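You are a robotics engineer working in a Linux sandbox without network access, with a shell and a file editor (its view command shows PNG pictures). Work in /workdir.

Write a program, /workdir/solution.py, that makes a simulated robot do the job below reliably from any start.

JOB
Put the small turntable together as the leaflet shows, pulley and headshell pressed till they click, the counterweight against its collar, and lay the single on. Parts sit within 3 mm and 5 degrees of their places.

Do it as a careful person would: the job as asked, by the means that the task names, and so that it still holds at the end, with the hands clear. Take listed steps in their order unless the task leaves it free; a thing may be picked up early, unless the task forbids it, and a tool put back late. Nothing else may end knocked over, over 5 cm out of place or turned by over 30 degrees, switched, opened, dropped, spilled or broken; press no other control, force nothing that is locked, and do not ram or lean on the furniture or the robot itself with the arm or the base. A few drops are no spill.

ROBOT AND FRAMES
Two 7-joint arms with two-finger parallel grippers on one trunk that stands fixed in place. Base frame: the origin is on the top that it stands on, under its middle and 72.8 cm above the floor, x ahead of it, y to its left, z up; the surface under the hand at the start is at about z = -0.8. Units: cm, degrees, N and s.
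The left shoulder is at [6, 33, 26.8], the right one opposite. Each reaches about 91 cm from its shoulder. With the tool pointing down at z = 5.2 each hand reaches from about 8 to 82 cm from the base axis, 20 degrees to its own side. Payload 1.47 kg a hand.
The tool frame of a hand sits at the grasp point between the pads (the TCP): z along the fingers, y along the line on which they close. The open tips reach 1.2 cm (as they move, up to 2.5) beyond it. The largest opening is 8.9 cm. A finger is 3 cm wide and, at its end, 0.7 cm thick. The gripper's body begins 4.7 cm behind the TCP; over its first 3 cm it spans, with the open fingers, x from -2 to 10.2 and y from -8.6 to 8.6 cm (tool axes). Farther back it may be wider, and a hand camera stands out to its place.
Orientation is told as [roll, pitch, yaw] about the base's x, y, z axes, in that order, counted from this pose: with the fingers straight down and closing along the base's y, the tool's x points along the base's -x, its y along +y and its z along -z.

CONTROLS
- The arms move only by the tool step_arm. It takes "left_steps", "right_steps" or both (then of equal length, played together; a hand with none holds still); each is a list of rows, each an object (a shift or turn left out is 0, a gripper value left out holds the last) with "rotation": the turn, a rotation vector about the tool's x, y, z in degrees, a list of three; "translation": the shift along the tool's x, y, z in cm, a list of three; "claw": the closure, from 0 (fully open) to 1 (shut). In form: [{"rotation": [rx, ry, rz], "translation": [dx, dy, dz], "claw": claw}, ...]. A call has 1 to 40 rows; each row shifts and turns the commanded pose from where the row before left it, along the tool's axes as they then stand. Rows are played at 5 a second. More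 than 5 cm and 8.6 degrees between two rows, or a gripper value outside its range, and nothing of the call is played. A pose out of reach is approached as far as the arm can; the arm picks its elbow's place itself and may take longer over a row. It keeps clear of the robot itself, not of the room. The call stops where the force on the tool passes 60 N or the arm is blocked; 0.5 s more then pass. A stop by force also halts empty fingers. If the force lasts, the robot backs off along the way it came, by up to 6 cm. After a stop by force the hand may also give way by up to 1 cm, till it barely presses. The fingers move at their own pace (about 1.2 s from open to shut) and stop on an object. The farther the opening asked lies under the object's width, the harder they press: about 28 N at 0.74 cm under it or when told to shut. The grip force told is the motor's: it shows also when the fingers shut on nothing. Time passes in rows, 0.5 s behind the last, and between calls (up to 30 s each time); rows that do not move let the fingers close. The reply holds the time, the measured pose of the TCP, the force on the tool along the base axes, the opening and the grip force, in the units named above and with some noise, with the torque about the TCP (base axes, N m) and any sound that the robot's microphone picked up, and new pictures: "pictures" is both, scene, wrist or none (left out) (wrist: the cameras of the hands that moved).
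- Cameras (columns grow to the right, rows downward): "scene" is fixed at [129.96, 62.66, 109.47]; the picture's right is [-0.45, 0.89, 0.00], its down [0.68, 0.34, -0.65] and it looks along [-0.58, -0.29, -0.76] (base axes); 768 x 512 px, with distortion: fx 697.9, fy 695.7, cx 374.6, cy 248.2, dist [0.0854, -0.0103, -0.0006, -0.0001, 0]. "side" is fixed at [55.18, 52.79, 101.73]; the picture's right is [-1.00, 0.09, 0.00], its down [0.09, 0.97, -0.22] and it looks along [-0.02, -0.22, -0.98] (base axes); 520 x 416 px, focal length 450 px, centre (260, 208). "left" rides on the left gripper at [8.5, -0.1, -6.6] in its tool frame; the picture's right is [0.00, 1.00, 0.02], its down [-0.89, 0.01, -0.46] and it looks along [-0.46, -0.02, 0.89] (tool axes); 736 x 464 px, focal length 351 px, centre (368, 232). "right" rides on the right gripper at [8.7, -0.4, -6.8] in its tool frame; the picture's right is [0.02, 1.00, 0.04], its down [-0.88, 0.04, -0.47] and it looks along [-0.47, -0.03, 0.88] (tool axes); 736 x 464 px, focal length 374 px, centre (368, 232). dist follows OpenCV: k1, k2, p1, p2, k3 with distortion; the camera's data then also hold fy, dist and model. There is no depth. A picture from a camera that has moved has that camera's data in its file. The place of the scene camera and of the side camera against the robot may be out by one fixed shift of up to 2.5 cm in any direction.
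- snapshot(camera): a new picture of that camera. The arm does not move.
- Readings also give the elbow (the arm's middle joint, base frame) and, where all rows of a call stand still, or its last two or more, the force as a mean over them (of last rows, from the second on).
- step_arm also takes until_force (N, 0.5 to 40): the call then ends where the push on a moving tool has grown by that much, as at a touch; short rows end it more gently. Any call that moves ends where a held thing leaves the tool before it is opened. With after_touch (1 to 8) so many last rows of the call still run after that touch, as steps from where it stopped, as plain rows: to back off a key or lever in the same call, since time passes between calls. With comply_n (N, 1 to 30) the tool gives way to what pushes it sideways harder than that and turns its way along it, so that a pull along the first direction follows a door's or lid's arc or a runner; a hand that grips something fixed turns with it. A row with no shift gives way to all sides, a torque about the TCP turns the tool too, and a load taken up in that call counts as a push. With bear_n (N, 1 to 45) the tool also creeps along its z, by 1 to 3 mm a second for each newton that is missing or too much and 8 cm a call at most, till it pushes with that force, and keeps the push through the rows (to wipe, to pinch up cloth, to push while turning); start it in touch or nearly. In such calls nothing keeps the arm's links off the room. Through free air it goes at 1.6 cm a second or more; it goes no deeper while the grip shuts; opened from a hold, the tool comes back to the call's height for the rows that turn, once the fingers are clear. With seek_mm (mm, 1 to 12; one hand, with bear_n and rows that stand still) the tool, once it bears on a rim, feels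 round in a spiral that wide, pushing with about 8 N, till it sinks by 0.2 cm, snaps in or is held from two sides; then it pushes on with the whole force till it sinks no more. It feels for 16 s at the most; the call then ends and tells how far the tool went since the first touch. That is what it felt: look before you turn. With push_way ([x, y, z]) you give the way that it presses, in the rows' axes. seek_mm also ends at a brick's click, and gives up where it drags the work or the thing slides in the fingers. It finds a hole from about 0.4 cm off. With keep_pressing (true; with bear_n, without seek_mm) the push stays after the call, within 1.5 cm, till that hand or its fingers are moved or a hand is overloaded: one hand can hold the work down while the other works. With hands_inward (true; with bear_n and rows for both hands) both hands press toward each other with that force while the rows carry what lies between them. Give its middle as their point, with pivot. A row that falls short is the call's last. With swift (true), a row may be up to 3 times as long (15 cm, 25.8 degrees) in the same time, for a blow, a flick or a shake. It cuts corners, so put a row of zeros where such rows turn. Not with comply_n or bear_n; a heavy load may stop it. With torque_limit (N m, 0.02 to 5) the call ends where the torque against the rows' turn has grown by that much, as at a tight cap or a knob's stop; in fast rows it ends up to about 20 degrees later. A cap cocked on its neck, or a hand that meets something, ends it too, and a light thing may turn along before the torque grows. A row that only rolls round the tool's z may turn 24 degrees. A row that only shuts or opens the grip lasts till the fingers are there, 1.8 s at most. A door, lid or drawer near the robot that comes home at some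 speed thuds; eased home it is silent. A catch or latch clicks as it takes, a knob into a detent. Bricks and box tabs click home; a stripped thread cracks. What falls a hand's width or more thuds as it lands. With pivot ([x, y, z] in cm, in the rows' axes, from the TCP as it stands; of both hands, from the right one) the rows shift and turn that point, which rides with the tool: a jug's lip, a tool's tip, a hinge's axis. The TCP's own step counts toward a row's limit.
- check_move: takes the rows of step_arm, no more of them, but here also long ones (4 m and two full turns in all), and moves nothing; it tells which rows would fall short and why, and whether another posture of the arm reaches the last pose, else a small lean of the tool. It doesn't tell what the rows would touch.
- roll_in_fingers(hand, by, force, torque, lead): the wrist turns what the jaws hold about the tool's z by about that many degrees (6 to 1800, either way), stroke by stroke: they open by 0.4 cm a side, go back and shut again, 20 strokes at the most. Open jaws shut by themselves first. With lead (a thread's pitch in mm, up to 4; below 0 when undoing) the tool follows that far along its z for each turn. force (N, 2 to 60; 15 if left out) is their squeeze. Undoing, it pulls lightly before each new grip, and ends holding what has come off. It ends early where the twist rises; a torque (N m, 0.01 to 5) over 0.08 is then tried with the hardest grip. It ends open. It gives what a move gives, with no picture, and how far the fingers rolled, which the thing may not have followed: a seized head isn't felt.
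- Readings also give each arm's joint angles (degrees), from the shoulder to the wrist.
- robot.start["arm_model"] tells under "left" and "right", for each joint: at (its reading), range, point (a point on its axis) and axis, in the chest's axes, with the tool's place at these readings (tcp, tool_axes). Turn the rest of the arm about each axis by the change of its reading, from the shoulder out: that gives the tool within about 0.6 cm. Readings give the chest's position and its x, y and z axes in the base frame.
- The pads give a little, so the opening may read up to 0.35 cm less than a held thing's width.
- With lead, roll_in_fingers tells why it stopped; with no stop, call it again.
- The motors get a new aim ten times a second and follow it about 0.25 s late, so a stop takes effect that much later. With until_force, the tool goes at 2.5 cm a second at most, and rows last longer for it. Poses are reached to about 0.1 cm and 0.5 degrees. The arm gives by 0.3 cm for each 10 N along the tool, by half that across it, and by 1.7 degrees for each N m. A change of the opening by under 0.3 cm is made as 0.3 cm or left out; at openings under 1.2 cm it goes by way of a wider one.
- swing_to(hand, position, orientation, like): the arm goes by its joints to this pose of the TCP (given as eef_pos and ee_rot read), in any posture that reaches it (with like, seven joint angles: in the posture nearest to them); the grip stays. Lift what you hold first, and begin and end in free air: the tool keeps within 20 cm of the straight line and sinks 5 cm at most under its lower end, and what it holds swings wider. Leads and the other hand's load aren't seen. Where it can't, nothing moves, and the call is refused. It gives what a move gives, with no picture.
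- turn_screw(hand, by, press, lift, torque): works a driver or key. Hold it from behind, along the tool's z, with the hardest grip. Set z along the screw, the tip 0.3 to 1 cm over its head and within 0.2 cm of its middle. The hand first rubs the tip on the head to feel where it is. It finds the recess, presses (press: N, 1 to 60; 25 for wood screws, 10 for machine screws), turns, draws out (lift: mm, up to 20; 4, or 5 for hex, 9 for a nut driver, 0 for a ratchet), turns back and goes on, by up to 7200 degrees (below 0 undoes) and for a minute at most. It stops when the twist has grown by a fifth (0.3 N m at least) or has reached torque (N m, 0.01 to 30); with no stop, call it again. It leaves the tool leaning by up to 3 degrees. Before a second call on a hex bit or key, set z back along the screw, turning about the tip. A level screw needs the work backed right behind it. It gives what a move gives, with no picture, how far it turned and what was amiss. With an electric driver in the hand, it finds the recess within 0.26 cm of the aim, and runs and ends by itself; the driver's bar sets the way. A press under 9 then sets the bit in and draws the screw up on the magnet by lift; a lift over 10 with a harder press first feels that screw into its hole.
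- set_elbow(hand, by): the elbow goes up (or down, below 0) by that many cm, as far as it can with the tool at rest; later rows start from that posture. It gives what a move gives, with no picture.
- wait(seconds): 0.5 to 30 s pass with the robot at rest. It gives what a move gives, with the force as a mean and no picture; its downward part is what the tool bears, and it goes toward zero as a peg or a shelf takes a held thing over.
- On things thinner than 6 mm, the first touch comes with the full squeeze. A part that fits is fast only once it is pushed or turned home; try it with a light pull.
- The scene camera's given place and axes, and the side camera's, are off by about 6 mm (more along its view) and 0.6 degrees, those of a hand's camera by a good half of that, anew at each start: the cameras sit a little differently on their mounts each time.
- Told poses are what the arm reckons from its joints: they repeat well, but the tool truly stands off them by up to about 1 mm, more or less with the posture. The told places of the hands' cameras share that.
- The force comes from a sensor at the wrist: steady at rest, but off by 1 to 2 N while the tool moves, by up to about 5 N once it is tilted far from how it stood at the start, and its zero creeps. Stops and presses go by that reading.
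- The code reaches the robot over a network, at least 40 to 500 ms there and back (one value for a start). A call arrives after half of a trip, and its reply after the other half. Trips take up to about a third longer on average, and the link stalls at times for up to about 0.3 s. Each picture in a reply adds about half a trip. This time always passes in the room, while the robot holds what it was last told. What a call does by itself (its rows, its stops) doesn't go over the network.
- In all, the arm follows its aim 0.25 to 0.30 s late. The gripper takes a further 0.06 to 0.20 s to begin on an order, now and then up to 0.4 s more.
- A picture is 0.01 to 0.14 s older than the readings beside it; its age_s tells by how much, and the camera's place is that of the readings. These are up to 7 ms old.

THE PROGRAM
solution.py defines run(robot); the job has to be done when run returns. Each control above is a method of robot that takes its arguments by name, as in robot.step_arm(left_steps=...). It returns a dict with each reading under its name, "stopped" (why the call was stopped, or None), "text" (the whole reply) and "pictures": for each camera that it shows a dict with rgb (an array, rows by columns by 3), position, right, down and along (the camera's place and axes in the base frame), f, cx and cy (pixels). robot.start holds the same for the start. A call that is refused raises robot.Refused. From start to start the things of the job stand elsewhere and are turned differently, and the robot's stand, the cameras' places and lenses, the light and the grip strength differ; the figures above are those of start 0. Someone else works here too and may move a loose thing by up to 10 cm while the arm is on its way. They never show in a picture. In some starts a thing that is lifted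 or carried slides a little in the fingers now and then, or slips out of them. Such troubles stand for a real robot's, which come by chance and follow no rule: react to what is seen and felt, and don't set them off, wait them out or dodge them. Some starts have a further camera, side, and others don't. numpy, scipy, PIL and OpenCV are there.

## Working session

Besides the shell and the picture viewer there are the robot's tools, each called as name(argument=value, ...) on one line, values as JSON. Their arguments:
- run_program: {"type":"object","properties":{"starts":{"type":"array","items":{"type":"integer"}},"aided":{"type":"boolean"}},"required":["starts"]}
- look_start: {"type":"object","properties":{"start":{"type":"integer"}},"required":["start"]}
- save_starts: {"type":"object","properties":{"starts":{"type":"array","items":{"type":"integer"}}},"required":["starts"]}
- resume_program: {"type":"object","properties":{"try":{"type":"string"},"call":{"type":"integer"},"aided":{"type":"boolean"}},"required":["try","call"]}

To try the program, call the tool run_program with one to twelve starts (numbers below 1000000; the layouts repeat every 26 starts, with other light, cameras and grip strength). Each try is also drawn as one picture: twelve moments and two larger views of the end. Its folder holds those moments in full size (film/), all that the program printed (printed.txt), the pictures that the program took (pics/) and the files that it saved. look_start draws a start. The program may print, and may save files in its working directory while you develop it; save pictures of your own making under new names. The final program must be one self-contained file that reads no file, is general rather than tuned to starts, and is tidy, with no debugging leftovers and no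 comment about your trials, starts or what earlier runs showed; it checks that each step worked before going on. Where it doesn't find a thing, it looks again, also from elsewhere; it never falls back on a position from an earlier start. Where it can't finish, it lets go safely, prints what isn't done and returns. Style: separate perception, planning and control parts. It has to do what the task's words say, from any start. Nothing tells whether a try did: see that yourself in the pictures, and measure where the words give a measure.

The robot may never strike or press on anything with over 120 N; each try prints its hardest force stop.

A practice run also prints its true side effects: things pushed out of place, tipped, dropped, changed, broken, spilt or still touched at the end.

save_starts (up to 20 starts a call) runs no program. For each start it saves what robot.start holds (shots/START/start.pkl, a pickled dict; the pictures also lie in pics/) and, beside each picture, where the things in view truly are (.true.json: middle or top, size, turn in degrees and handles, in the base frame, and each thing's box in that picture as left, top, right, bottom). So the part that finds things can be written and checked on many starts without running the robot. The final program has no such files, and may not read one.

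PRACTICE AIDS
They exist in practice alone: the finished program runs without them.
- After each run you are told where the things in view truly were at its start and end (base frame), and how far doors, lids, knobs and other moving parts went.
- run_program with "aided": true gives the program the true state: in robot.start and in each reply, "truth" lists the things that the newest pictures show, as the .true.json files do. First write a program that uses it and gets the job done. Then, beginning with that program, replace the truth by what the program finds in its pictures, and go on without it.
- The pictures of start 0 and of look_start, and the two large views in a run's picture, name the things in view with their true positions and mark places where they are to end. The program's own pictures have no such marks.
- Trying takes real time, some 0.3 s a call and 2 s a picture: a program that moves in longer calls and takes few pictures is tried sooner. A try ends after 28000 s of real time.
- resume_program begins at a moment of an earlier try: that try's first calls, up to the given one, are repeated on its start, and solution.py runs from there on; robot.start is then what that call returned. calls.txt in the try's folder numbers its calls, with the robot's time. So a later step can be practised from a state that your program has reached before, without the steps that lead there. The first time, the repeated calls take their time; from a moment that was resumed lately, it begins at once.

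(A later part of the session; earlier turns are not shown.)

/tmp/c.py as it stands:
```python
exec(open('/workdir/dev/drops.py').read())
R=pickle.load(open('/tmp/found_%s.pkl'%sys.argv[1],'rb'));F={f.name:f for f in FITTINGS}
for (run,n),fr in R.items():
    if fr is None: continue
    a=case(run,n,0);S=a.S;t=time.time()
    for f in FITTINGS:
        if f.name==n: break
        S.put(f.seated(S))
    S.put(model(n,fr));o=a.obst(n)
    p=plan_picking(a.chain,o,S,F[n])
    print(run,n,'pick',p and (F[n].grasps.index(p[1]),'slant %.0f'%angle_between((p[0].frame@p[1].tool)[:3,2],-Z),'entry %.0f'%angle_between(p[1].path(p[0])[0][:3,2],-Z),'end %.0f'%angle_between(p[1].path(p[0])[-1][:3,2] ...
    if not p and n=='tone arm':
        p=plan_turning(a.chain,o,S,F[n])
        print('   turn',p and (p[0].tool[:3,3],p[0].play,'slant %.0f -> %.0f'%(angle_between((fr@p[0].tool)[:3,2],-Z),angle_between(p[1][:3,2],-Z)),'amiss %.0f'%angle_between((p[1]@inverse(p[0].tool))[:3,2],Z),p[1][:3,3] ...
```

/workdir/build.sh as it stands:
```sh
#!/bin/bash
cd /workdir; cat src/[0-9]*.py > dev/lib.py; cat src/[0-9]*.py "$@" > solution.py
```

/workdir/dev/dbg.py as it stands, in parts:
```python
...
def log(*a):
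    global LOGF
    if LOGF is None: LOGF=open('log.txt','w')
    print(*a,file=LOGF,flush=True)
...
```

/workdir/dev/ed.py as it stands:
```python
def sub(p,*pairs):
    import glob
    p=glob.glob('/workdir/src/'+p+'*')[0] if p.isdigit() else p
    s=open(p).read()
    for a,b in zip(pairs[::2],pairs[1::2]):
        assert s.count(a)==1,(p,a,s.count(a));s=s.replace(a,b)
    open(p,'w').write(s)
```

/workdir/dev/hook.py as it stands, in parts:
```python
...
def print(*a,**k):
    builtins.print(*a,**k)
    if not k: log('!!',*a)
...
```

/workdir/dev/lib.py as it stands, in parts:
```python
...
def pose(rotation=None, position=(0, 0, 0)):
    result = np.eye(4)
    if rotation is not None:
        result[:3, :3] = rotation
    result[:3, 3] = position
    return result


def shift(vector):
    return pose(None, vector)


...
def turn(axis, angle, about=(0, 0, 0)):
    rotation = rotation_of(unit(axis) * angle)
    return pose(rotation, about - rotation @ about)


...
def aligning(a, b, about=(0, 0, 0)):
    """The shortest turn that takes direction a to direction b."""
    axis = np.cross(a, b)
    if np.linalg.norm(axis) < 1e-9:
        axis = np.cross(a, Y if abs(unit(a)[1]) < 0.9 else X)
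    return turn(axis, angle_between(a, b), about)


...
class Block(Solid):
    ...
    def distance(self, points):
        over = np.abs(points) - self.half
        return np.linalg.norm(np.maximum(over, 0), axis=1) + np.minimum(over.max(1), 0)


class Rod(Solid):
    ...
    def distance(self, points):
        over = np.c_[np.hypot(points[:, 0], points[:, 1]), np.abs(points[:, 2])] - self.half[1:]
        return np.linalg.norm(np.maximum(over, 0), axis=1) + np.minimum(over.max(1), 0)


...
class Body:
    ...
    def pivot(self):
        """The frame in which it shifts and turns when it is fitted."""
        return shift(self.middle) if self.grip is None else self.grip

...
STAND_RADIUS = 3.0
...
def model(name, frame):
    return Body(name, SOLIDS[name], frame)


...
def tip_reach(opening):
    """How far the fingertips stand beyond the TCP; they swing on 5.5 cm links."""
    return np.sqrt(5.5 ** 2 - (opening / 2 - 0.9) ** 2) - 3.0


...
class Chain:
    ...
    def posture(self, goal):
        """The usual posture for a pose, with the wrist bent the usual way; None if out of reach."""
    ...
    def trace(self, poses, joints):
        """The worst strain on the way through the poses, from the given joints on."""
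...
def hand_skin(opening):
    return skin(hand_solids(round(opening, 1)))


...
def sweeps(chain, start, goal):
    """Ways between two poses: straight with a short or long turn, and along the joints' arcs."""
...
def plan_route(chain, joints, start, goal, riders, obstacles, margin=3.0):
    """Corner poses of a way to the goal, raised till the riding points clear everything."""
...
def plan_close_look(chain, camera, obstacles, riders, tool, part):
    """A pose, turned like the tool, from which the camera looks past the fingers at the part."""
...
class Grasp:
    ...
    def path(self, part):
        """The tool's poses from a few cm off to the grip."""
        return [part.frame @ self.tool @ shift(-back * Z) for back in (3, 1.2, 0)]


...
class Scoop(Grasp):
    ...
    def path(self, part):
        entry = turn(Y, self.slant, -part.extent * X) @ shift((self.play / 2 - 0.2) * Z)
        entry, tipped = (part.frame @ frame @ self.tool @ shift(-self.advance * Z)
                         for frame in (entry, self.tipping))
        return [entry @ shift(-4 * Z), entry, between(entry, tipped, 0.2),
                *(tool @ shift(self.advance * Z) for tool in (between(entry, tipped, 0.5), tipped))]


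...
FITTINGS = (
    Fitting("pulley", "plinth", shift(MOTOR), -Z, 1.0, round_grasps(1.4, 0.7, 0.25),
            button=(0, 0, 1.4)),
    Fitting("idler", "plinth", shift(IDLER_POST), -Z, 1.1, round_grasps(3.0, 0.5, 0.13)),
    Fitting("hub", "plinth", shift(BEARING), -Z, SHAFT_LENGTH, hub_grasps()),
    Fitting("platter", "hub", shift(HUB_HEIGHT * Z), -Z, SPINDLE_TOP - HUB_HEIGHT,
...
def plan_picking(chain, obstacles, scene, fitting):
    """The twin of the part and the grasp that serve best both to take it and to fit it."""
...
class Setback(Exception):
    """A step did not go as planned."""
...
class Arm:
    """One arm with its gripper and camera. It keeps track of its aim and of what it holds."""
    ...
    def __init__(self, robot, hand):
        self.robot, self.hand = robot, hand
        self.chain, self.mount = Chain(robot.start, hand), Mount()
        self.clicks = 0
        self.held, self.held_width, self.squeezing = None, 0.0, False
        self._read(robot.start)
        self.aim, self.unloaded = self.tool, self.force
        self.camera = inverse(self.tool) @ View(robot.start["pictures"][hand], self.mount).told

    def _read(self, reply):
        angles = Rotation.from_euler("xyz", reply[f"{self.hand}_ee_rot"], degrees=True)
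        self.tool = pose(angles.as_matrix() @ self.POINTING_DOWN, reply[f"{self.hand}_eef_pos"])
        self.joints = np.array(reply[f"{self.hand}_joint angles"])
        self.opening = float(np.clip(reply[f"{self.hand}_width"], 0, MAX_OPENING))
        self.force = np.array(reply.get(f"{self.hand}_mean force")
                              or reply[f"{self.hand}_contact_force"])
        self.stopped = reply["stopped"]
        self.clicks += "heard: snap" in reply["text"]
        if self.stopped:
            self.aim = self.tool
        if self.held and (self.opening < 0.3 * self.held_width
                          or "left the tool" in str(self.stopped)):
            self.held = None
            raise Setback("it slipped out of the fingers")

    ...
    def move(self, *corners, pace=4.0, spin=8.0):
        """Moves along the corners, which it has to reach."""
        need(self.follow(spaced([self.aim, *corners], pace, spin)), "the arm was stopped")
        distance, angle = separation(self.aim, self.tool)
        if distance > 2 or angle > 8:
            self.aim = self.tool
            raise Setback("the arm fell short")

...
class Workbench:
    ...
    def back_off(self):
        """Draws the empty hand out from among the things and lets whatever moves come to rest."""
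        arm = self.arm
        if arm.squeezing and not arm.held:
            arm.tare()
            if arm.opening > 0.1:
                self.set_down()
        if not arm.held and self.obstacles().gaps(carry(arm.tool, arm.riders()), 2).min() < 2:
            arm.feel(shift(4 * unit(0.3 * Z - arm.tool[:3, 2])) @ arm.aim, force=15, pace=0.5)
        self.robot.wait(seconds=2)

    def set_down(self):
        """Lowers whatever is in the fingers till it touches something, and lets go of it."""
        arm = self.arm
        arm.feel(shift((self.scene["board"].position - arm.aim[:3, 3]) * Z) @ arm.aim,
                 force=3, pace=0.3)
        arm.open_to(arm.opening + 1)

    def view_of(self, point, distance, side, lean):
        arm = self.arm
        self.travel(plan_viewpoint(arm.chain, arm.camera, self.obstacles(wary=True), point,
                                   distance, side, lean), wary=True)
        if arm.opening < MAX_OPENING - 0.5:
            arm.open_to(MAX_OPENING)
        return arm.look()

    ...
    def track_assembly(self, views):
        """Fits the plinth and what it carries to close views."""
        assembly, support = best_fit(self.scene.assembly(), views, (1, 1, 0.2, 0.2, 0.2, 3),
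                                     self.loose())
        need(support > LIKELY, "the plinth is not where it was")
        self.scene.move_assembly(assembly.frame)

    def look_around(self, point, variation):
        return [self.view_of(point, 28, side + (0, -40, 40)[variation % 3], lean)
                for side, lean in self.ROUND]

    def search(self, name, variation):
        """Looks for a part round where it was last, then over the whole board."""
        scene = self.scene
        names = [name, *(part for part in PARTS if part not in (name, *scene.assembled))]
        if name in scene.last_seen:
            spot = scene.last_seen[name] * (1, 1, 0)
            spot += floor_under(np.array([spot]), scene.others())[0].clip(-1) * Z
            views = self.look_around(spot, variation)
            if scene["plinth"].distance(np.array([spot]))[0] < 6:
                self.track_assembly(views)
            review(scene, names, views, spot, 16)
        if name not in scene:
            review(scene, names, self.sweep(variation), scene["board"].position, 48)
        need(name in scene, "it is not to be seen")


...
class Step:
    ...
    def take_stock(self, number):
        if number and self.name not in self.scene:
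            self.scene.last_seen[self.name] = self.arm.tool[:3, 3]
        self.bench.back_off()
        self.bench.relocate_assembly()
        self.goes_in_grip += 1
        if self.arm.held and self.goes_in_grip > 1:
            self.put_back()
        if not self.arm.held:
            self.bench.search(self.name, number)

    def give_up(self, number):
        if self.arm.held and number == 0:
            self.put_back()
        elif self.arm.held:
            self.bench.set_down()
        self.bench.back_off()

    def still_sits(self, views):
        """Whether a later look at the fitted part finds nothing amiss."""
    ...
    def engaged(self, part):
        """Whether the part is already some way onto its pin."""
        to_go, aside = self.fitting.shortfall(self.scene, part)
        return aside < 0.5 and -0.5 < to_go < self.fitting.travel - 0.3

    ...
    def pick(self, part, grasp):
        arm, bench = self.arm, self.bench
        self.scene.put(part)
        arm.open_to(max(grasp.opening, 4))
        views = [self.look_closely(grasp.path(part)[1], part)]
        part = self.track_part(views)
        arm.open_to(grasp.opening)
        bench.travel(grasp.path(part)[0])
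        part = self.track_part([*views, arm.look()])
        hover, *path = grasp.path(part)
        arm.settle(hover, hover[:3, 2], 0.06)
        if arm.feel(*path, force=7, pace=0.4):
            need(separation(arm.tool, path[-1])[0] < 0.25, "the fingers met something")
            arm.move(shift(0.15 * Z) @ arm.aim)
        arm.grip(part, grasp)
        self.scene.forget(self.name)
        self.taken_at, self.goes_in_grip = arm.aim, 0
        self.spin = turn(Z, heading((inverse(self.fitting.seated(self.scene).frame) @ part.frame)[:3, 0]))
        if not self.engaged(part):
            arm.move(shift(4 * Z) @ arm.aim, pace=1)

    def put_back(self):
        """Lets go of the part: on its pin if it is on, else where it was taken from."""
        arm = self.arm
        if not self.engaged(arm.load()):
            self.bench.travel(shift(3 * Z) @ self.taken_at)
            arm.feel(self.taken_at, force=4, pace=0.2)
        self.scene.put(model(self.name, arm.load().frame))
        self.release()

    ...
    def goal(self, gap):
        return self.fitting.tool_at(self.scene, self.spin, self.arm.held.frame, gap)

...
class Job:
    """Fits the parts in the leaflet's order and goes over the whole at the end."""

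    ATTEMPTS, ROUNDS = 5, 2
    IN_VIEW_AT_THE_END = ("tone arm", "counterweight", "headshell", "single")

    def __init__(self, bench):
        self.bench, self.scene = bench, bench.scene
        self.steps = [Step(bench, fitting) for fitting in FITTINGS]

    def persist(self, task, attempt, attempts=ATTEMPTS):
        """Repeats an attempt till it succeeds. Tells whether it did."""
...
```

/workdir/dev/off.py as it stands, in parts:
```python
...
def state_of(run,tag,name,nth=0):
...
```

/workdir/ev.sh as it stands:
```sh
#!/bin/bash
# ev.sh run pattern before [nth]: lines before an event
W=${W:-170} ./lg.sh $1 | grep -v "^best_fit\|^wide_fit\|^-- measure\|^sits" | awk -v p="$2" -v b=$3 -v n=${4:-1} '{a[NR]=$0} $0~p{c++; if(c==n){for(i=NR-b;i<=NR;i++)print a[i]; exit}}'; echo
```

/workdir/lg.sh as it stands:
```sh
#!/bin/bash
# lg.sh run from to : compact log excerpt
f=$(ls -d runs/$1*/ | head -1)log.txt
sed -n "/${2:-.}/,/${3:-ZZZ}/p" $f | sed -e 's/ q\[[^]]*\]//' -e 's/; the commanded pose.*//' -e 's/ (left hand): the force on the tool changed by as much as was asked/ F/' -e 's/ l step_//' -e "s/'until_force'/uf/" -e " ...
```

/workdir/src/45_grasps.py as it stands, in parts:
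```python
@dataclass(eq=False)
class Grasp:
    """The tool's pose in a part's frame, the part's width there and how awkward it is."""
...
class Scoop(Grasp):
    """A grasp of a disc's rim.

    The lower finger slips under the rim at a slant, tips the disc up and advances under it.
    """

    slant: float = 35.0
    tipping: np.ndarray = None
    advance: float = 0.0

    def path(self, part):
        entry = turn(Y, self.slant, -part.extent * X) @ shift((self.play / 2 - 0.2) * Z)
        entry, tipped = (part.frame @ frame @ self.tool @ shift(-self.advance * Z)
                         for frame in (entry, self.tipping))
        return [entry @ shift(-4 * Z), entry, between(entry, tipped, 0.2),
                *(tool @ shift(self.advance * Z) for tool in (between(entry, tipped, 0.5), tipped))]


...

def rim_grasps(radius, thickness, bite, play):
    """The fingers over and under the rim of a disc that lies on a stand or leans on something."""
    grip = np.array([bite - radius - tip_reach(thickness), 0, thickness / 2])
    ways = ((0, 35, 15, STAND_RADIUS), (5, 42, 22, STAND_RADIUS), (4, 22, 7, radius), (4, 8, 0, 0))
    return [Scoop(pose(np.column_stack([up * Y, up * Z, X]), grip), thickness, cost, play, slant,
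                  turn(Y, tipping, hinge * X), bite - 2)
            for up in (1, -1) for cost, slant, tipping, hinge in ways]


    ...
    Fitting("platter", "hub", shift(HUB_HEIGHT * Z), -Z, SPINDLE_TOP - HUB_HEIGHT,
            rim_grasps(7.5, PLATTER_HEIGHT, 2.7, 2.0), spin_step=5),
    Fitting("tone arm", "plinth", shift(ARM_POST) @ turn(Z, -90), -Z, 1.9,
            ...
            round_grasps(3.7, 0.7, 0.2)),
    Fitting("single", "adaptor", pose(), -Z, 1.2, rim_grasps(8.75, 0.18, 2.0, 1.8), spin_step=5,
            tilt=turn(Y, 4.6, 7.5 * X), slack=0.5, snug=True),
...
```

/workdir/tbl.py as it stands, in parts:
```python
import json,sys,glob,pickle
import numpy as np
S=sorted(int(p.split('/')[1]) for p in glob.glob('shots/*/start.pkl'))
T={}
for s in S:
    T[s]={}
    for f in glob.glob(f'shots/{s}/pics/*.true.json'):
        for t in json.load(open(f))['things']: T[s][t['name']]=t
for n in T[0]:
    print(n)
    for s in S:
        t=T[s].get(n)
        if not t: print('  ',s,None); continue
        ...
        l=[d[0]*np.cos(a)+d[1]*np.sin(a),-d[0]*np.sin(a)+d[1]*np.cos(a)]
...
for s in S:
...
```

```bash
cd /workdir && cat > /tmp/e.py <<'E'
exec(open('/workdir/dev/ed.py').read())
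s=open('/workdir/src/45_grasps.py').read()
i=s.index('def rim_grasps');j=s.index('@dataclass(eq=False)\nclass Fitting')
s=s[:i]+'''def rim_grasps(radius, thickness, bite):
    """The fingers over and under the rim of a disc that lies on a stand or leans on something."""

    def play(slant):
        """What keeps the upper fingertip clear of the disc."""
        return (0.4 + thickness + Scoop.ENTRY * np.sin(slant)) / np.cos(slant) - thickness + 0.2

    grip = np.array([bite - radius - tip_reach(thickness), 0, thickness / 2])
    ways = ((0, 35, 15, STAND_RADIUS), (5, 42, 20, STAND_RADIUS), (9, 52, 24, STAND_RADIUS),
            (4, 22, 7, radius), (4, 8, 0, 0))
    return [Scoop(pose(np.column_stack([up * Y, up * Z, X]), grip), thickness, cost,
                  play(np.radians(slant)), slant, turn(Y, tipping, hinge * X), bite - Scoop.ENTRY)
            for up in (1, -1) for cost, slant, tipping, hinge in ways]


'''+s[j:]
open('/workdir/src/45_grasps.py','w').write(s)
sub('45','''    slant: float = 35.0
''','''    ENTRY = 2.0

    slant: float = 35.0
''','PLATTER_HEIGHT, 2.7, 2.0)','PLATTER_HEIGHT, 2.7)','0.18, 2.0, 1.8)','0.18, 2.0)')
sub('60','''        self.held, self.held_width, self.squeezing = None, 0.0, False
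''','''        self.held, self.held_width, self.squeezing, self.lost = None, 0.0, False, None
''','''            self.held = None
            raise Setback("it slipped''','''            self.held, self.lost = None, self.load()
            raise Setback("it slipped''')
sub('70','''        arm = self.arm
        if arm.squeezing and not arm.held:
''','''        arm = self.arm
        if arm.lost:
            self.scene.last_seen[arm.lost.name], arm.lost = arm.lost.middle, None
        if arm.squeezing and not arm.held:
''','''            if scene["plinth"].distance(np.array([spot]))[0] < 6:
                self.track_assembly(views)
''','''            if scene["plinth"].distance(np.array([spot]))[0] < 6:
                with suppress(Setback):
                    self.track_assembly(views)
''','''    def look_around(self, point, variation):
        return [self.view_of(point, 28, side''','''    def look_around(self, point, variation, distance=28):
        return [self.view_of(point, distance, side''','''self.look_around(spot, variation)''','''self.look_around(spot, variation, 27 + model(name, pose()).extent)''')
sub('80','''        if number and self.name not in self.scene:
            self.scene.last_seen[self.name] = self.arm.tool[:3, 3]
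''','','''        self.bench.set_down()
        self.arm.move(shift(4 * Z) @ goal, pace=1)
        self.scene.last_seen[self.name] = goal[:3, 3]
''','''        self.scene.last_seen[self.name] = self.arm.load().middle
        self.bench.set_down()
        self.arm.move(self.arm.aim @ shift(-4 * Z), pace=1)
''','''        if not self.engaged(part):
            arm.move(shift(4 * Z) @ arm.aim, pace=1)
''','''        if not self.engaged(part):
            self.lift()

    def lift(self):
        """Raises the part clear. A disc is brought level as it rises."""
        arm, load = self.arm, self.arm.load()
        if self.fitting.is_disc:
            arm.move(shift(1.5 * Z) @ aligning(load.up, Z, load.pivot[:3, 3]) @ arm.aim, spin=4)
        else:
            arm.move(shift(4 * Z) @ arm.aim, pace=1)
''','ATTEMPTS, ROUNDS = 5, 2','ATTEMPTS, ROUNDS = 7, 2')
E
python3 /tmp/e.py && ./build.sh dev/dbg.py dev/hook.py; export OMP_NUM_THREADS=1 OPENBLAS_NUM_THREADS=1; python3 /tmp/c.py d; cat dev/p1.py dev/dropper.py dev/resume.py
```

```text
021_start27 single pick (0, 'slant 85', 'entry 51', 'end 70', '0.1') 3s
022_start27 platter pick (0, 'slant 81', 'entry 47', 'end 66', '0.5') 4s
022_start27 single pick (0, 'slant 91', 'entry 58', 'end 77', '3.2') 9s
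022_start28 platter pick (5, 'slant 82', 'entry 48', 'end 68', '1.7') 7s
022_start28 single pick (7, 'slant 83', 'entry 34', 'end 60', '0.0') 7s
022_start31 single pick (2, 'slant 90', 'entry 40', 'end 67', '5.2') 11s
022_start35 platter pick (0, 'slant 82', 'entry 49', 'end 68', '0.0') 6s
022_start35 single pick (0, 'slant 84', 'entry 51', 'end 70', '0.3') 6s
exec(open('/workdir/dev/off.py').read())
for s in list(range(13))[int(sys.argv[1])::2]:
    d,B=load(s);S=Scene();S.put(*B.values());L=Chain(d,'left');R=Chain(d,'right');o=[];t=time.time()
    for f in FITTINGS:
        obs=Obstacles([*S.others(f.name),model('leaflet',S['board'].frame)])
        p=plan_picking(L,obs,S,f)
        if p is None: o.append(f.name[:3]+' NONE');g=f.grasps[0]
        else: g=p[1];o.append('%s g%d %.1f'%(f.name[:3],f.grasps.index(g),grasp_cost(L,obs,*p)))
        sp,c=plan_placing(L,obs,S,f,inverse(g.tool),g.width);o[-1]+='/%.1f'%c
        if not f.goes_down and len(sys.argv)>2:
            T=f.tool_at(S,sp,inverse(g.tool),0);t1=time.time();LL=L.links(L.posture(T))
            ob=Obstacles([*S.others(f.name),model('leaflet',S['board'].frame),Body('h',hand_solids(2.),T)])
            G=plan_steadying(R,ob,S['plinth'],LL)
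            if G is None: o[-1]+=' [no hold]'
            else: q=R.posture(G);o[-1]+=' [%s l%.0f %.0f %.0f %.0fs]'%(carry(inverse(S['plinth'].frame)@G,2.4*Z)[:2].round(),angle_between(G[:3,2],-Z),ob.gaps(R.links(q),20).min(),cdist(R.links(q),LL).min(),time.time()-t1)
        S.put(f.seated(S));S.assembled.append(f.name)
    print(s,'%.0fs'%(time.time()-t),' | '.join(o),flush=True)
# dev only: lets each part fall once after it is lifted
DROP={'pulley','idler','hub','tone arm','counterweight','headshell','adaptor','single'}
_pick=Step.pick
def pick(s,part,grasp):
    _pick(s,part,grasp)
    if s.name in DROP:
        DROP.discard(s.name);rng=np.random.default_rng(int(abs(part.position[0])*1000));a=s.arm
        d=unit((s.scene['plinth'].position-part.position)*(1,1,0))*rng.uniform(0,3)+Z*rng.uniform(0,4)
        v=(d@a.aim[:3,:3]/4).tolist();w=a.opening;a.held=None;log('!! DROPPING',s.name,d)
        a._play([{'translation':v,'claw':float(max(0,1-(w+1.5)/MAX_OPENING))}]*4);a.aim=a.tool
        if s.fitting.is_disc: a.move(a.aim@shift(-3*Z))
        a.open_to(0);raise Setback('dropped on purpose')
Step.pick=pick
def resumed(robot):
    robot.start={**robot.wait(seconds=0.5),'arm_model':AM,'pictures':{h:robot.snapshot(camera=h)['pictures'][h] for h in('left','right')}}
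    b=Workbench(robot);A=np.array
    b.scene.put(*[model(n,A(f)) for n,f in ST[3] if n!='table']);b.scene.assembled=ST[4]
    if ST[5]: b.arm.held,b.arm.held_width=model(ST[5][0],A(ST[5][1])),b.arm.opening
    b.arm.aim=A(ST[6]);b.arm.mount.correction=A(ST[8]);b.arm.mount.deck=A(ST[9]);b.lookout.mount.correction=A(ST[10])
    return b
def run(robot):
    j=Job(resumed(robot))
    for s in j.steps: s.clicked=s.name in j.scene.assembled
    j.assemble()
```

```bash
cd /workdir && export OMP_NUM_THREADS=1 OPENBLAS_NUM_THREADS=1; (python3 dev/p1.py 0 > /tmp/o0 2>&1 &) ; python3 dev/p1.py 1 > /tmp/o1 2>&1; sleep 20; cat /tmp/o0 /tmp/o1 | awk -F'|' '{split($1,a," "); print a[1],$4,$5,$9}'; sed -i "s/^DROP=.*/DROP={'platter','tone arm','counterweight','headshell','adaptor','single'}/" dev/dropper.py; ./build.sh dev/dbg.py dev/dropper.py dev/hook.py
```

```text
0  pla g0 3.6/4.2   ton g1 1.0/0.4   sin g0 3.5/3.6
2  pla g5 3.6/4.4   ton g1 2.2/0.8   sin g0 0.0/3.6
4  pla g0 3.4/4.2   ton g1 1.1/0.7   sin g0 0.1/3.6
6  pla g5 2.3/4.5   ton g1 0.9/0.7   sin g0 0.0/3.6
8  pla g0 2.0/5.6   ton g1 0.7/0.8   sin g0 0.1/3.6
1  pla g5 3.6/5.8   ton g1 1.3/0.8   sin g0 0.1/3.6
3  pla g0 2.0/4.1   ton g1 0.8/0.6   sin g0 0.0/3.6
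5  pla g0 3.4/4.1   ton g0 0.7/0.8   sin g0 0.0/3.6
7  pla g0 3.4/4.2   ton g1 1.2/0.6   sin g0 0.0/3.6
9  pla g0 3.4/4.2   ton g1 1.3/0.7   sin g0 0.0/3.6
11  pla g0 2.0/4.2   ton g1 1.0/0.7   sin g0 0.2/3.6
```

run_program(starts=[28], aided=true)

```text
start 28: the program ran to its end; ended at 343 s after 207 calls; force stops 1, the hardest at 64 N; side effects: none; picture: runs/024_start28/film.png
truly, at the start (base frame, cm): turntable plinth middle [53.5, 18.2, 5.3], turned -163.0 degrees; idler wheel middle [55.8, 37.2, 0.9], turned 162.0 degrees; platter hub middle [79.5, 38.2, 3.0], turned 153.0 degrees; teal platter middle [29.2, 18.1, 3.1], turned 101.0 degrees; tone arm middle [17.0, 22.3, 4.5], turned -177.0 degrees; counterweight middle [41.7, 33.7, 1.6], turned -177.0 degrees; centre adaptor middle [71.5, 39.6, 0.8], turned 79.0 degrees; vinyl single middle [79.1, 20.5, 3.0], turned 15.0 degrees; motor pulley middle [47.7, 36.2, 1.1], turned -124.0 degrees; headshell middle [31.2, 31.7, 1.5], turned -88.0 degrees; leaflet middle [53.8, -4.3, 12.8], turned -178.0 degrees; red work board middle [53.2, 23.1, 2.8], turned -177.0 degrees
truly, at the end (base frame, cm): turntable plinth middle [53.5, 18.2, 5.3], turned -163.0 degrees; idler wheel middle [59.4, 22.5, 6.8], turned -157.0 degrees; platter hub middle [56.9, 19.2, 7.2], turned 176.0 degrees; teal platter middle [56.9, 19.3, 8.2], turned 157.0 degrees; tone arm middle [17.0, 25.9, 4.4], turned -172.0 degrees; counterweight middle [41.7, 34.0, 1.6], turned -177.0 degrees; centre adaptor middle [71.5, 39.6, 0.8], turned 79.0 degrees; vinyl single middle [79.2, 20.5, 3.0], turned 15.0 degrees; motor pulley middle [60.8, 24.3, 6.7], turned -74.0 degrees; headshell middle [31.2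, 31.7, 1.5], turned -88.0 degrees; leaflet middle [53.8, -4.3, 12.8], turned -178.0 degrees; empty can middle [-22.3, 53.4, 23.3], turned 107.0 degrees; empty can middle [-24.4, 63.5, 23.3], turned 67.0 degrees; red work board middle [53.2, 23.1, 2.8], turned -177.0 degrees
platter: the arm was stopped
tone arm: dropped on purpose
tone arm: there is no way on
tone arm: the arm fell short
tone arm: the arm fell short
tone arm: the arm fell short
tone arm: the arm fell short
tone arm: the arm fell short
Not fitted: tone arm, counterweight, headshell, adaptor, single.
```

```bash
cd /workdir; ./ev.sh 024 "the arm was stopped" 9; sed -n '/DROPPING tone/,/attempt 3/p' runs/024_start28/log.txt | sed -e 's/; the commanded pose.*//' | grep -v snap | cut -c1-330 | head -70; sed -n 1,100p src/40_kinematics.py
```

```text
  #120 192.2 1  p[35.58,26.06,6.25] r[-54.9,-0.3,-38.8] F[-2.7,3.8,-0.3] w3.28 
  ~ platter [29.2, 18.1, 3.1] -> [29.1, 18.0, 3.5] 102.0 8
  #121 197.3 23 {uf: 7} p[33.37,23.38,5.64] r[-75.1,0.0,-38.8] F[-4.6,5.7,0.6] w3.28 
  ~ platter [29.1, 18.0, 3.5] -> [29.0, 17.9, 3.8] 103.0 15
  #122 198.7 1  p[33.36,23.37,5.62] r[-75.1,0.0,-38.8] F[-4.7,4.9,-0.7] w0.99 
  #123 199.9 3  p[33.36,23.36,5.62] r[-75.1,0.0,-38.8] F[-4.8,4.8,-0.8] w0.99 
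  ~ platter [29.0, 17.9, 3.8] -> [29.2, 17.7, 6.6] 102.0 3
  ~ counterweight [41.8, 33.7, 1.6] -> [41.7, 34.0, 1.6] -177.0 90
  #124 202.0 6  p[33.59,23.43,6.82] r[-87.7,-0.6,-38.7] F[-5.9,6.5,-1.3] w0.99 , the hardest at 64 N | stopped in row 6 (left hand): the force on the tool passed its limi
!! platter: the arm was stopped

!! DROPPING tone arm [ 0.12 -0.    3.47]
  ~ tone arm [17.0, 22.3, 8.6] -> [17.0, 25.9, 4.4] -172.0 76
  #155 246.7 l step_ 4  p[17.29,18.46,13.56] r[0.0,9.8,-87.2] F[0.2,0.0,-0.8] w3.69 q[56,-50,2,170,-4,68,152] stops so far: 1, the hardest at 64 N
  #156 248.1 l step_ 1  p[17.3,18.45,13.45] r[0.0,9.8,-87.3] F[0.4,0.1,-0.4] w0.0 q[56,-50,2,170,-4,68,152] stops so far: 1, the hardest at 64 N
!! tone arm: dropped on purpose
==== -- attempt 1 tone arm @156
  #157 249.2 l step_ 3  p[17.3,18.45,13.46] r[0.0,9.8,-87.3] F[0.3,-0.1,-0.4] w0.0 q[56,-50,2,170,-4,68,152] stops so far: 1, the hardest at 64 N
  #158 251.8 l wait 0 {'seconds': 2} p[17.3,18.45,13.46] r[0.0,9.8,-87.3] F[0.4,-0.1,-0.5] w0.0 q[56,-50,2,170,-4,68,152] stops so far: 1, the hardest at 64 N
  #160 254.8 l step_ 11  p[20.54,13.58,19.3] r[-1.7,-6.1,-149.6] F[-0.6,0.8,-0.1] w0.0 q[73,-47,-22,158,-11,69,92] stops so far: 1, the hardest at 64 N
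  #161 256.1 l swing 0  p[20.57,13.56,19.34] r[-1.7,-6.1,-149.5] F[-0.3,0.5,0.1] w0.0 q[46,-44,2,158,8,68,75] stops so far: 1, the hardest at 64 N
  #162 259.1 l step_ 12  p[24.2,8.09,25.92] r[-3.4,-24.8,141.1] F[-0.8,0.0,-1.2] w0.0 q[60,-11,-7,122,1,94,13] stops so far: 1, the hardest at 64 N
  #163 261.1 l step_ 1  p[24.2,8.1,25.9] r[-3.4,-24.8,141.1] F[-0.8,0.1,-1.3] w8.84 q[60,-11,-7,122,1,94,13] stops so far: 1, the hardest at 64 N
  #165 263.8 l step_ 10  p[12.89,10.05,27.39] r[-14.0,17.6,-174.9] F[0.7,-0.7,0.1] w8.84 q[58,-40,24,141,-4,88,83] stops so far: 1, the hardest at 64 N
  #166 265.2 l swing 0  p[12.87,10.11,27.39] r[-13.9,17.5,-174.9] F[0.4,-0.8,0.0] w8.84 q[85,-36,3,141,-14,90,97] stops so far: 1, the hardest at 64 N
  #167 265.9 l step_ 1  p[12.86,10.11,27.4] r[-13.9,17.4,-174.9] F[0.2,-0.8,0.2] w8.84 q[85,-36,3,141,-14,90,97] stops so far: 1, the hardest at 64 N
  #169 268.1 l step_ 7  p[25.2,14.2,26.96] r[-15.0,-7.3,-150.9] F[-0.6,0.1,-0.9] w8.84 q[72,-30,-24,133,-7,90,82] stops so far: 1, the hardest at 64 N
  #170 269.6 l swing 0  p[25.13,14.22,26.92] r[-14.9,-7.3,-151.0] F[-0.1,1.0,-0.8] w8.84 q[41,-27,2,134,3,90,70] stops so far: 1, the hardest at 64 N
  #171 270.8 l step_ 3  p[27.2,14.9,26.87] r[-15.3,-11.5,-147.1] F[-0.6,0.8,-0.7] w8.84 q[39,-23,-2,131,4,90,68] stops so far: 1, the hardest at 64 N
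sits: False [-5.29 31.28] 
-- take tone arm @172
plan_picking: grasp 1 side 101 cost 2.9 
  #173 276.2 l step_ 1  p[27.2,14.89,26.87] r[-15.3,-11.5,-147.2] F[-0.5,0.8,-0.8] w4.0 q[39,-23,-2,131,4,90,68] stops so far: 1, the hardest at 64 N
  #174 281.7 l step_ 1  p[27.2,14.89,26.87] r[-15.3,-11.5,-147.2] F[-0.5,0.8,-0.9] w4.0 q[39,-23,-2,131,4,90,68] stops so far: 1, the hardest at 64 N
  #175 283.8 l swing 0  p[53.19,23.01,26.76] r[0.0,-0.1,-99.1] F[0.1,-0.1,0.0] w4.0 q[16,1,-4,109,0,70,93] stops so far: 1, the hardest at 64 N
!! tone arm: there is no way on
==== -- attempt 2 tone arm @175
  #176 291.1 l wait 0 {'seconds': 2} p[53.19,23.02,26.76] r[0.0,-0.1,-99.0] F[0.2,0.1,-0.3] w4.0 q[16,1,-4,109,0,70,93] stops so far: 1, the hardest at 64 N
  #178 295.1 l step_ 12  p[28.39,17.12,26.09] r[-12.7,-18.6,-166.6] F[-0.9,0.7,-1.2] w4.0 q[24,-20,7,130,6,92,40] stops so far: 1, the hardest at 64 N
  #179 296.7 l step_ 1  p[28.4,17.13,26.09] r[-12.7,-18.6,-166.6] F[-1.1,0.4,-1.1] w8.89 q[24,-20,7,130,6,92,40] stops so far: 1, the hardest at 64 N
  #181 298.9 l step_ 7  p[23.4,13.07,25.96] r[-14.9,6.9,-144.5] F[0.0,-0.5,-0.2] w8.89 q[24,-33,26,137,4,86,79] stops so far: 1, the hardest at 64 N
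  #182 300.2 l swing 0  p[23.39,13.04,26.0] r[-14.7,7.0,-144.4] F[-0.4,-0.3,-0.6] w8.89 q[52,-29,2,137,-6,87,92] stops so far: 1, the hardest at 64 N
  #183 302.0 l step_ 6  p[19.43,9.83,25.86] r[-16.3,27.6,-127.1] F[-0.3,-0.9,-0.9] w8.89 q[51,-17,18,129,-9,96,125] stops so far: 1, the hardest at 64 N
  #184 303.2 l swing 0  p[19.41,9.8,25.83] r[-16.3,27.6,-127.2] F[0.6,-0.8,-0.7] w8.89 q[73,-16,-2,128,-12,97,130] stops so far: 1, the hardest at 64 N
  #186 306.3 l step_ 7  p[26.98,24.12,23.66] r[-31.3,17.3,-112.8] F[-1.3,0.3,-1.4] w8.89 q[58,-20,-23,134,-13,100,113] stops so far: 1, the hardest at 64 N
  #187 307.6 l swing 0  p[27.02,24.1,23.63] r[-31.3,17.5,-112.9] F[-1.1,0.7,-1.5] w8.89 q[34,-18,-1,135,-9,98,107] stops so far: 1, the hardest at 64 N
  #188 309.3 l step_ 6  p[23.72,38.19,21.6] r[-39.7,-0.1,-91.6] F[-2.4,1.6,-2.2] w8.89 q[16,-23,-22,141,-10,100,89] stops so far: 1, the hardest at 64 N
  #189 310.6 l swing 0  p[23.77,38.2,21.65] r[-39.7,-0.1,-91.7] F[-2.3,2.1,-1.8] w8.89 q[-8,-21,1,141,-6,99,82] stops so far: 1, the hardest at 64 N
  ~ empty can [-22.3, 53.4, 23.3] -> [-24.4, 63.5, 23.3] 67.0 0
  #190 312.4 l step_ 6  p[14.23,44.49,19.82] r[-40.3,-19.9,-67.5] F[-2.2,2.7,-0.6] w8.89 q[-25,-25,-22,148,-7,101,65] stops so far: 1, the hardest at 64 N
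  ~ empty can [-24.4, 63.5, 23.3] -> [-22.3, 53.4, 23.3] 107.0 0
  ~ empty can [-22.3, 53.4, 23.3] -> [-24.4, 63.5, 23.3] 67.0 0
  #191 313.7 l swing 0  p[14.23,44.49,19.86] r[-40.5,-19.9,-67.6] F[-2.4,3.0,-0.5] w8.89 q[-48,-23,0,148,-3,100,57] stops so far: 1, the hardest at 64 N
  ~ empty can [-24.4, 63.5, 23.3] -> [-22.3, 53.4, 23.3] 107.0 0
  ~ empty can [-22.3, 53.4, 23.3] -> [-24.4, 63.5, 23.3] 67.0 0
  #192 315.7 l step_ 7  p[6.02,42.77,18.29] r[-31.9,-40.0,-46.2] F[-1.8,2.5,1.3] w8.89 q[-67,-28,-22,154,-4,101,41] stops so far: 1, the hardest at 64 N
  ~ empty can [-24.4, 63.5, 23.3] -> [-22.3, 53.4, 23.3] 107.0 0
  ~ empty can [-22.3, 53.4, 23.3] -> [-24.4, 63.5, 23.3] 67.0 0
  #193 316.9 l swing 0  p[6.03,42.79,18.31] r[-32.0,-39.9,-46.3] F[-1.9,2.4,0.9] w8.89 q[-87,-26,-2,154,0,101,33] stops so far: 1, the hardest at 64 N
  ~ empty can [-24.4, 63.5, 23.3] -> [-22.3, 53.4, 23.3] 107.0 0
  ~ empty can [-22.3, 53.4, 23.3] -> [-24.4, 63.5, 23.3] 67.0 0
  ~ cookery book [-26.6, 38.1, -11.8] -> [-26.9, 35.1, -12.3] 92.0 0
  #194 319.0 l step_ 6  p[4.47,41.19,17.92] r[-26.0,-45.5,-41.2] F[-1.6,2.0,2.0] w8.89 q[-49,-44,-53,156,-13,105,53] left hand out of reach, approached as far as the arm can: row 3 (row 3: the arm would meet the robot's body; short by 0.7 cm and 4.0 degrees) | stops so far: 1, the hardest at 64 N
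!! tone arm: the arm fell short
==== -- attempt 3 tone arm @194
# ======================================================================================
# Planning: postures, clearances, routes and grasps
# ======================================================================================


def tool_pose(position, camera_side, lean=0.0):
    """The tool pointing down, its camera toward a heading and its wrist leaning that way."""
    return shift(position) @ turn(Z, camera_side) @ turn(Y, lean) @ turn(X, 180)


class Chain:
    """One arm's kinematics. Postures keep the elbow up: the third joint stays at zero."""

    ELBOW_UP, ALL = [0, 1, 3, 4, 5, 6], list(range(7))
    LINK_RADIUS = 6.0
    # How far the upper arm may lean back, where the room is not seen.
    BACKWARD_LEAN = 38.0

    def __init__(self, start, hand):
        arm = start["arm_model"][hand]
        chest = pose(np.transpose(start["chest axes"]), start["chest position"])
        self.readings, self.limits = np.array(arm["at"]), np.array(arm["range"])
        self.points = carry(chest, arm["point"])
        self.axes = unit(np.array(arm["axis"]) @ chest[:3, :3].T)
        self.tool = chest @ pose(np.transpose(arm["tool_axes"]), arm["tcp"])
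        self.shoulder = self.points[0]

    def forward(self, joints):
        """The tool's pose, and each joint's point and axis."""
        rotation, offset, points, axes = np.eye(3), np.zeros(3), [], []
        for point, axis, angle in zip(self.points, self.axes, joints - self.readings):
            points.append(rotation @ point + offset)
            axes.append(rotation @ axis)
            rotation = rotation @ rotation_of(axis * angle)
            offset = points[-1] - rotation @ point
        return pose(rotation, offset) @ self.tool, np.array(points), np.array(axes)

    def links(self, joints):
        """Points along the middle of the arm, from the elbow to the hand."""
        tool, points, _ = self.forward(joints)
        corners = [points[3], points[5], points[6], carry(tool, -17 * Z)]
        return np.concatenate([np.linspace(a, b, 8) for a, b in zip(corners, corners[1:])])

    def solve(self, goal, seed, moving=ELBOW_UP):
        """Joints that reach the goal, continued from the seed; None if there are none."""
        joints = np.array(seed, float)
        for _ in range(25):
            tool, points, axes = self.forward(joints)
            twist = cv2.Rodrigues(goal[:3, :3] @ tool[:3, :3].T)[0].ravel()
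            error = np.concatenate([goal[:3, 3] - tool[:3, 3], 20 * twist])
            if error @ error < 0.002:
                return joints
            jacobian = np.hstack([np.cross(axes, tool[:3, 3] - points), 20 * axes])[moving]
            step = np.degrees(jacobian @ np.linalg.solve(jacobian.T @ jacobian + np.eye(6), error))
            joints[moving] += step * min(1, 35 / np.abs(step).max())
        return None

    def posture(self, goal):
        """The usual posture for a pose, with the wrist bent the usual way; None if out of reach."""
        azimuth = heading(goal[:3, 3] - 20 * goal[:3, 2] - self.shoulder) * self.axes[0, 2]
        for forearm in (0, 80, -80):
            seed = np.array([azimuth, 10, 0, 100, forearm, 70, 0])
            tool, _, axes = self.forward(seed)
            side = aligning(goal[:3, 2], tool[:3, 2])[:3, :3] @ goal[:3, 0]
            seed[6] = heading(side @ tool[:3, :3]) * (axes[6] @ tool[:3, 2])
            joints = self.solve(goal, seed)
            if joints is not None and self.strain(wrapped(joints)) < np.inf:
                return wrapped(joints)
        return None

    def strain(self, joints):
        """Grows near joint limits and singular postures; infinite where they are too near."""
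        room = np.minimum(joints - self.limits[:, 0], self.limits[:, 1] - joints)
        room[1] = self.BACKWARD_LEAN + joints[1] * max(toward(joints[0])[0], 0.6)
        elbow, wrist = joints[3], joints[5]
        if room.min() < 2 or elbow < 30 or wrist < 8:
            return np.inf
        shortfalls = np.r_[1 - room / (20, 20, 20, 15, 50, 40, 35), 2 - elbow / 28, 1.3 - wrist / 27]
        return 2 * (np.maximum(shortfalls, 0) ** 2).sum()

    def trace(self, poses, joints):
        """The worst strain on the way through the poses, from the given joints on."""
        worst = 0.0
        for goal in poses:
            joints = self.solve(goal, joints)
            worst = np.inf if joints is None else max(worst, self.strain(joints))
            if worst == np.inf:
                break
        return worst

    def steady_stretch(self, poses, joints):
        """How many poses the arm passes, moving all joints as it likes, till its elbow sways."""
        limit = max(22, abs(joints[2]) + 10)
        for count, goal in enumerate(poses, 1):
            joints = self.solve(goal, joints, self.ALL)
            if joints is None or abs(joints[2]) > limit:
                return count
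        return len(poses)
```

View /workdir/runs/024_start28/film.png

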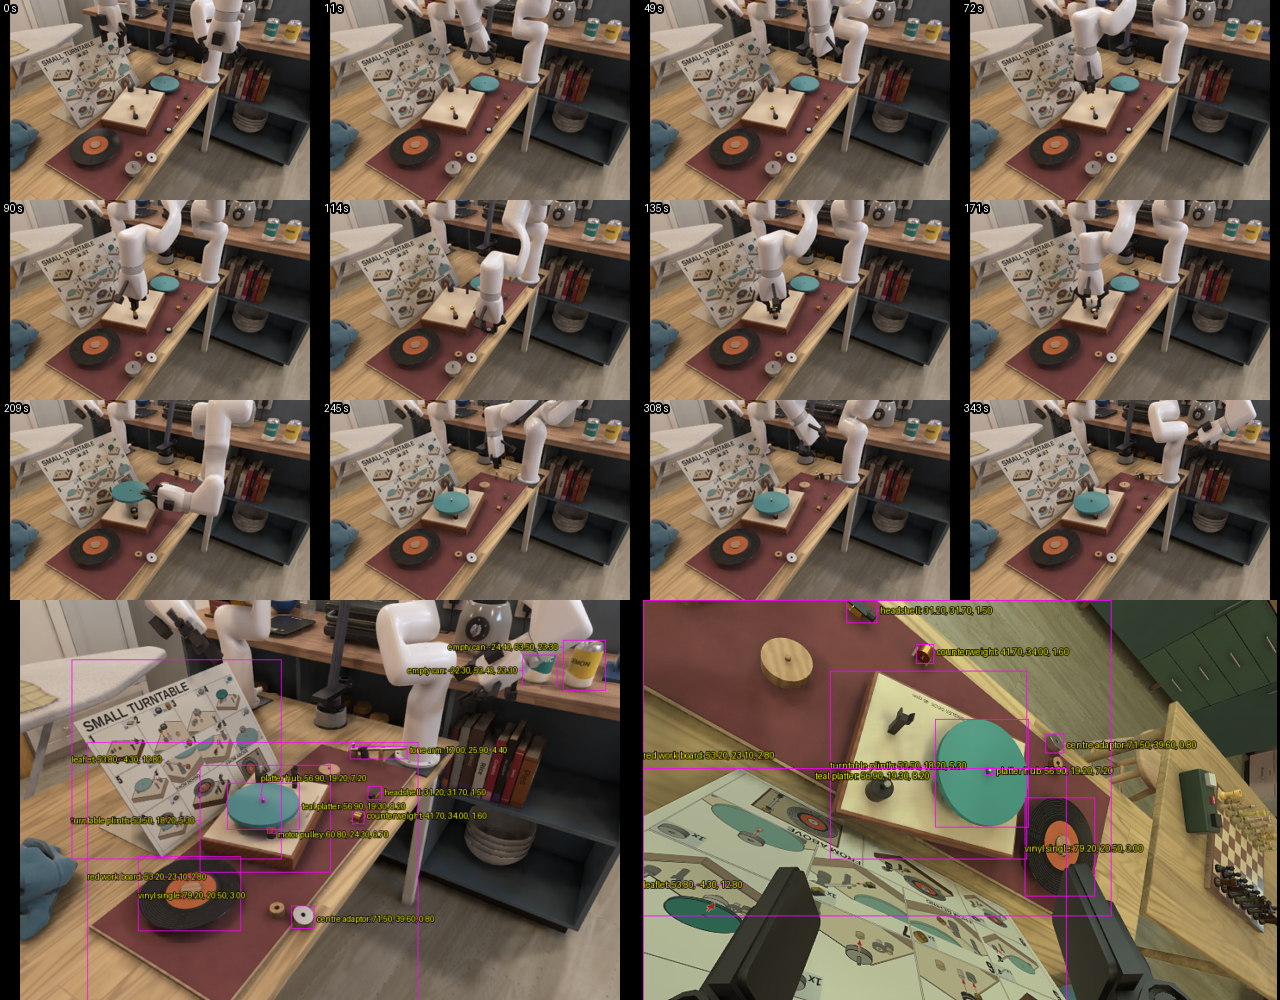

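```bash
cd /workdir && python3 - <<'E'
import re,glob,numpy as np
for f in sorted(glob.glob('runs/01[6789]*/log.txt')):
    o=[]
    for h in 'lr':
        q=np.array([eval(m) for m in re.findall(r' %s s\w+ .* q(\[[^\]]*\])'%h,open(f).read())]);o.append('%s j1 %d..%d j4max %d j7 %d..%d'%(h,q[:,0].min(),q[:,0].max(),q[:,3].max(),q[:,6].min(),q[:,6].max()))
    print(f[5:17],*o)
import pickle
d=pickle.load(open('shots/0/start.pkl','rb'));print(d['arm_model']['left']['range'])
E
python3 tbl.py 2>/dev/null | head -16 | cut -c1-200
```

```text
016_start0/l l j1 -30..129 j4max 176 j7 -89..158 r j1 23..38 j4max 122 j7 -135..-132
016_start10/ l j1 -39..63 j4max 174 j7 -100..163 r j1 16..33 j4max 125 j7 -140..-140
016_start2/l l j1 -26..65 j4max 170 j7 -33..162 r j1 14..27 j4max 112 j7 -146..-139
016_start3/l l j1 -17..69 j4max 179 j7 -148..163 r j1 9..36 j4max 126 j7 -140..-135
016_start5/l l j1 -22..55 j4max 170 j7 -83..152 r j1 2..28 j4max 116 j7 -146..-16
016_start7/l l j1 -33..61 j4max 169 j7 -155..158 r j1 7..31 j4max 114 j7 -144..-26
016_start8/l l j1 -19..52 j4max 168 j7 -57..124 r j1 9..36 j4max 132 j7 -138..-136
016_start9/l l j1 -27..68 j4max 173 j7 -150..158 r j1 14..32 j4max 129 j7 -145..8
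turntable plinth
   0 [60.4, 20.5, 5.0] [27.0, 20.0, 9.8] 3.0 0 [0.1, 9.9] local [ 2.1 -1.8]
   1 [54.4, 13.3, 5.2] [27.0, 20.0, 9.8] -170.0 0 [0.3, 10.1] local [ 0.1 -4.7]
   2 [53.5, 18.2, 5.3] [27.0, 20.0, 9.8] -163.0 0 [0.4, 10.2] local [ 0.  -4.9]
   3 [57.2, 10.0, 5.2] [27.0, 20.0, 9.8] 170.0 0 [0.3, 10.1] local [-1.2 -5.1]
   4 [56.7, 17.8, 5.4] [27.0, 20.0, 9.8] -169.0 0 [0.5, 10.3] local [-1.9 -4.4]
   5 [58.5, 12.6, 5.4] [27.0, 20.0, 9.8] 172.0 0 [0.5, 10.3] local [-1.2 -4.9]
   6 [55.1, 10.8, 5.3] [27.0, 20.0, 9.8] 174.0 0 [0.4, 10.2] local [-1.4 -5.5]
   7 [56.4, 17.7, 4.9] [27.0, 20.0, 9.8] 178.0 0 [0.0, 9.8] local [-1.4 -3.8]
   8 [57.3, 9.9, 5.4] [27.0, 20.0, 9.8] -170.0 0 [0.5, 10.3] local [-1.  -3.1]
   9 [53.8, 11.4, 5.3] [27.0, 20.0, 9.8] 176.0 0 [0.4, 10.2] local [-1.2 -5.8]
   10 [55.6, 16.9, 4.9] [27.0, 20.0, 9.8] -166.0 0 [0.0, 9.8] local [-1.1 -2.4]
   11 [54.2, 10.8, 5.5] [27.0, 20.0, 9.8] 177.0 0 [0.6, 10.4] local [-0.6 -4.4]
   12 [54.5, 24.0, 4.9] [27.0, 20.0, 9.8] 172.0 0 [0.0, 9.8] local [-1.7 -5.1]
   26 [60.4, 20.5, 5.0] [27.0, 20.0, 9.8] 3.0 0 [0.1, 9.9] local [ 2.1 -1.8]
   27 [54.4, 13.3, 5.2] [27.0, 20.0, 9.8] -170.0 0 [0.3, 10.1] local [ 0.1 -4.7]Traceback (most recent call last):
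  File "<stdin>", line 5, in <module>
IndexError: too many indices for array: array is 1-dimensional, but 2 were indexed
```

```bash
cd /workdir && cat > /tmp/f.py <<'E'
exec(open('/workdir/dev/off.py').read())
a=state_of('024_start28','take','tone arm',1);F={f.name:f for f in FITTINGS};n='tone arm'
d=pickle.load(open('shots/28/start.pkl','rb'))
class R: start=d
arm=Arm(R,'left');print(a.chain.limits.T,a.S[n].frame)
p=plan_picking(a.chain,a.obst(n),a.S,F[n]);path=p[1].path(p[0]);print(F[n].grasps.index(p[1]),[a.chain.posture(x) for x in path])
g=plan_close_look(a.chain,arm.camera,a.obst(),hand_skin(4),path[1],p[0]);print(g[:3,3],a.chain.posture(g))
for s,e in ((a.aim,g),(g,path[0])):
    q=a.chain.posture(s);r=plan_route(a.chain,q,s,e,hand_skin(4),a.obst());print(r and len(r),[a.chain.trace(w,q) for w in sweeps(a.chain,s,e)])
E
python3 /tmp/f.py
```

```text
[[-175. -116. -175.   -3. -175.  -95. -175.]
 [ 175.  118.  175.  181.  175.  178.  175.]] [[-0.17 -0.98 -0.06 17.74]
 [ 0.95 -0.15 -0.26 22.47]
 [ 0.25 -0.1   0.96  1.75]
 [ 0.    0.    0.    1.  ]]
1 [array([ 62.72, -26.94,   0.  , 169.44, -14.67,  60.19, 172.28]), array([ 61.29, -24.75,   0.  , 171.48, -16.02,  55.91, 172.66]), None]
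[19.59 10.42 16.38] [ 68.1  -16.78   0.   144.17 -10.98  75.77 172.69]
13 [np.float64(1.744377559381209), np.float64(1.7442831770625282), np.float64(1.744501918605873), inf, inf, inf, np.float64(1.742117208794983)]
8 [np.float64(1.806201321140734), np.float64(1.806201321140734), np.float64(1.806201321140734), np.float64(1.806201321140734), np.float64(1.806201321140734), np.float64(1.806201321140734), np.float64(1.8071082408648227)]
```

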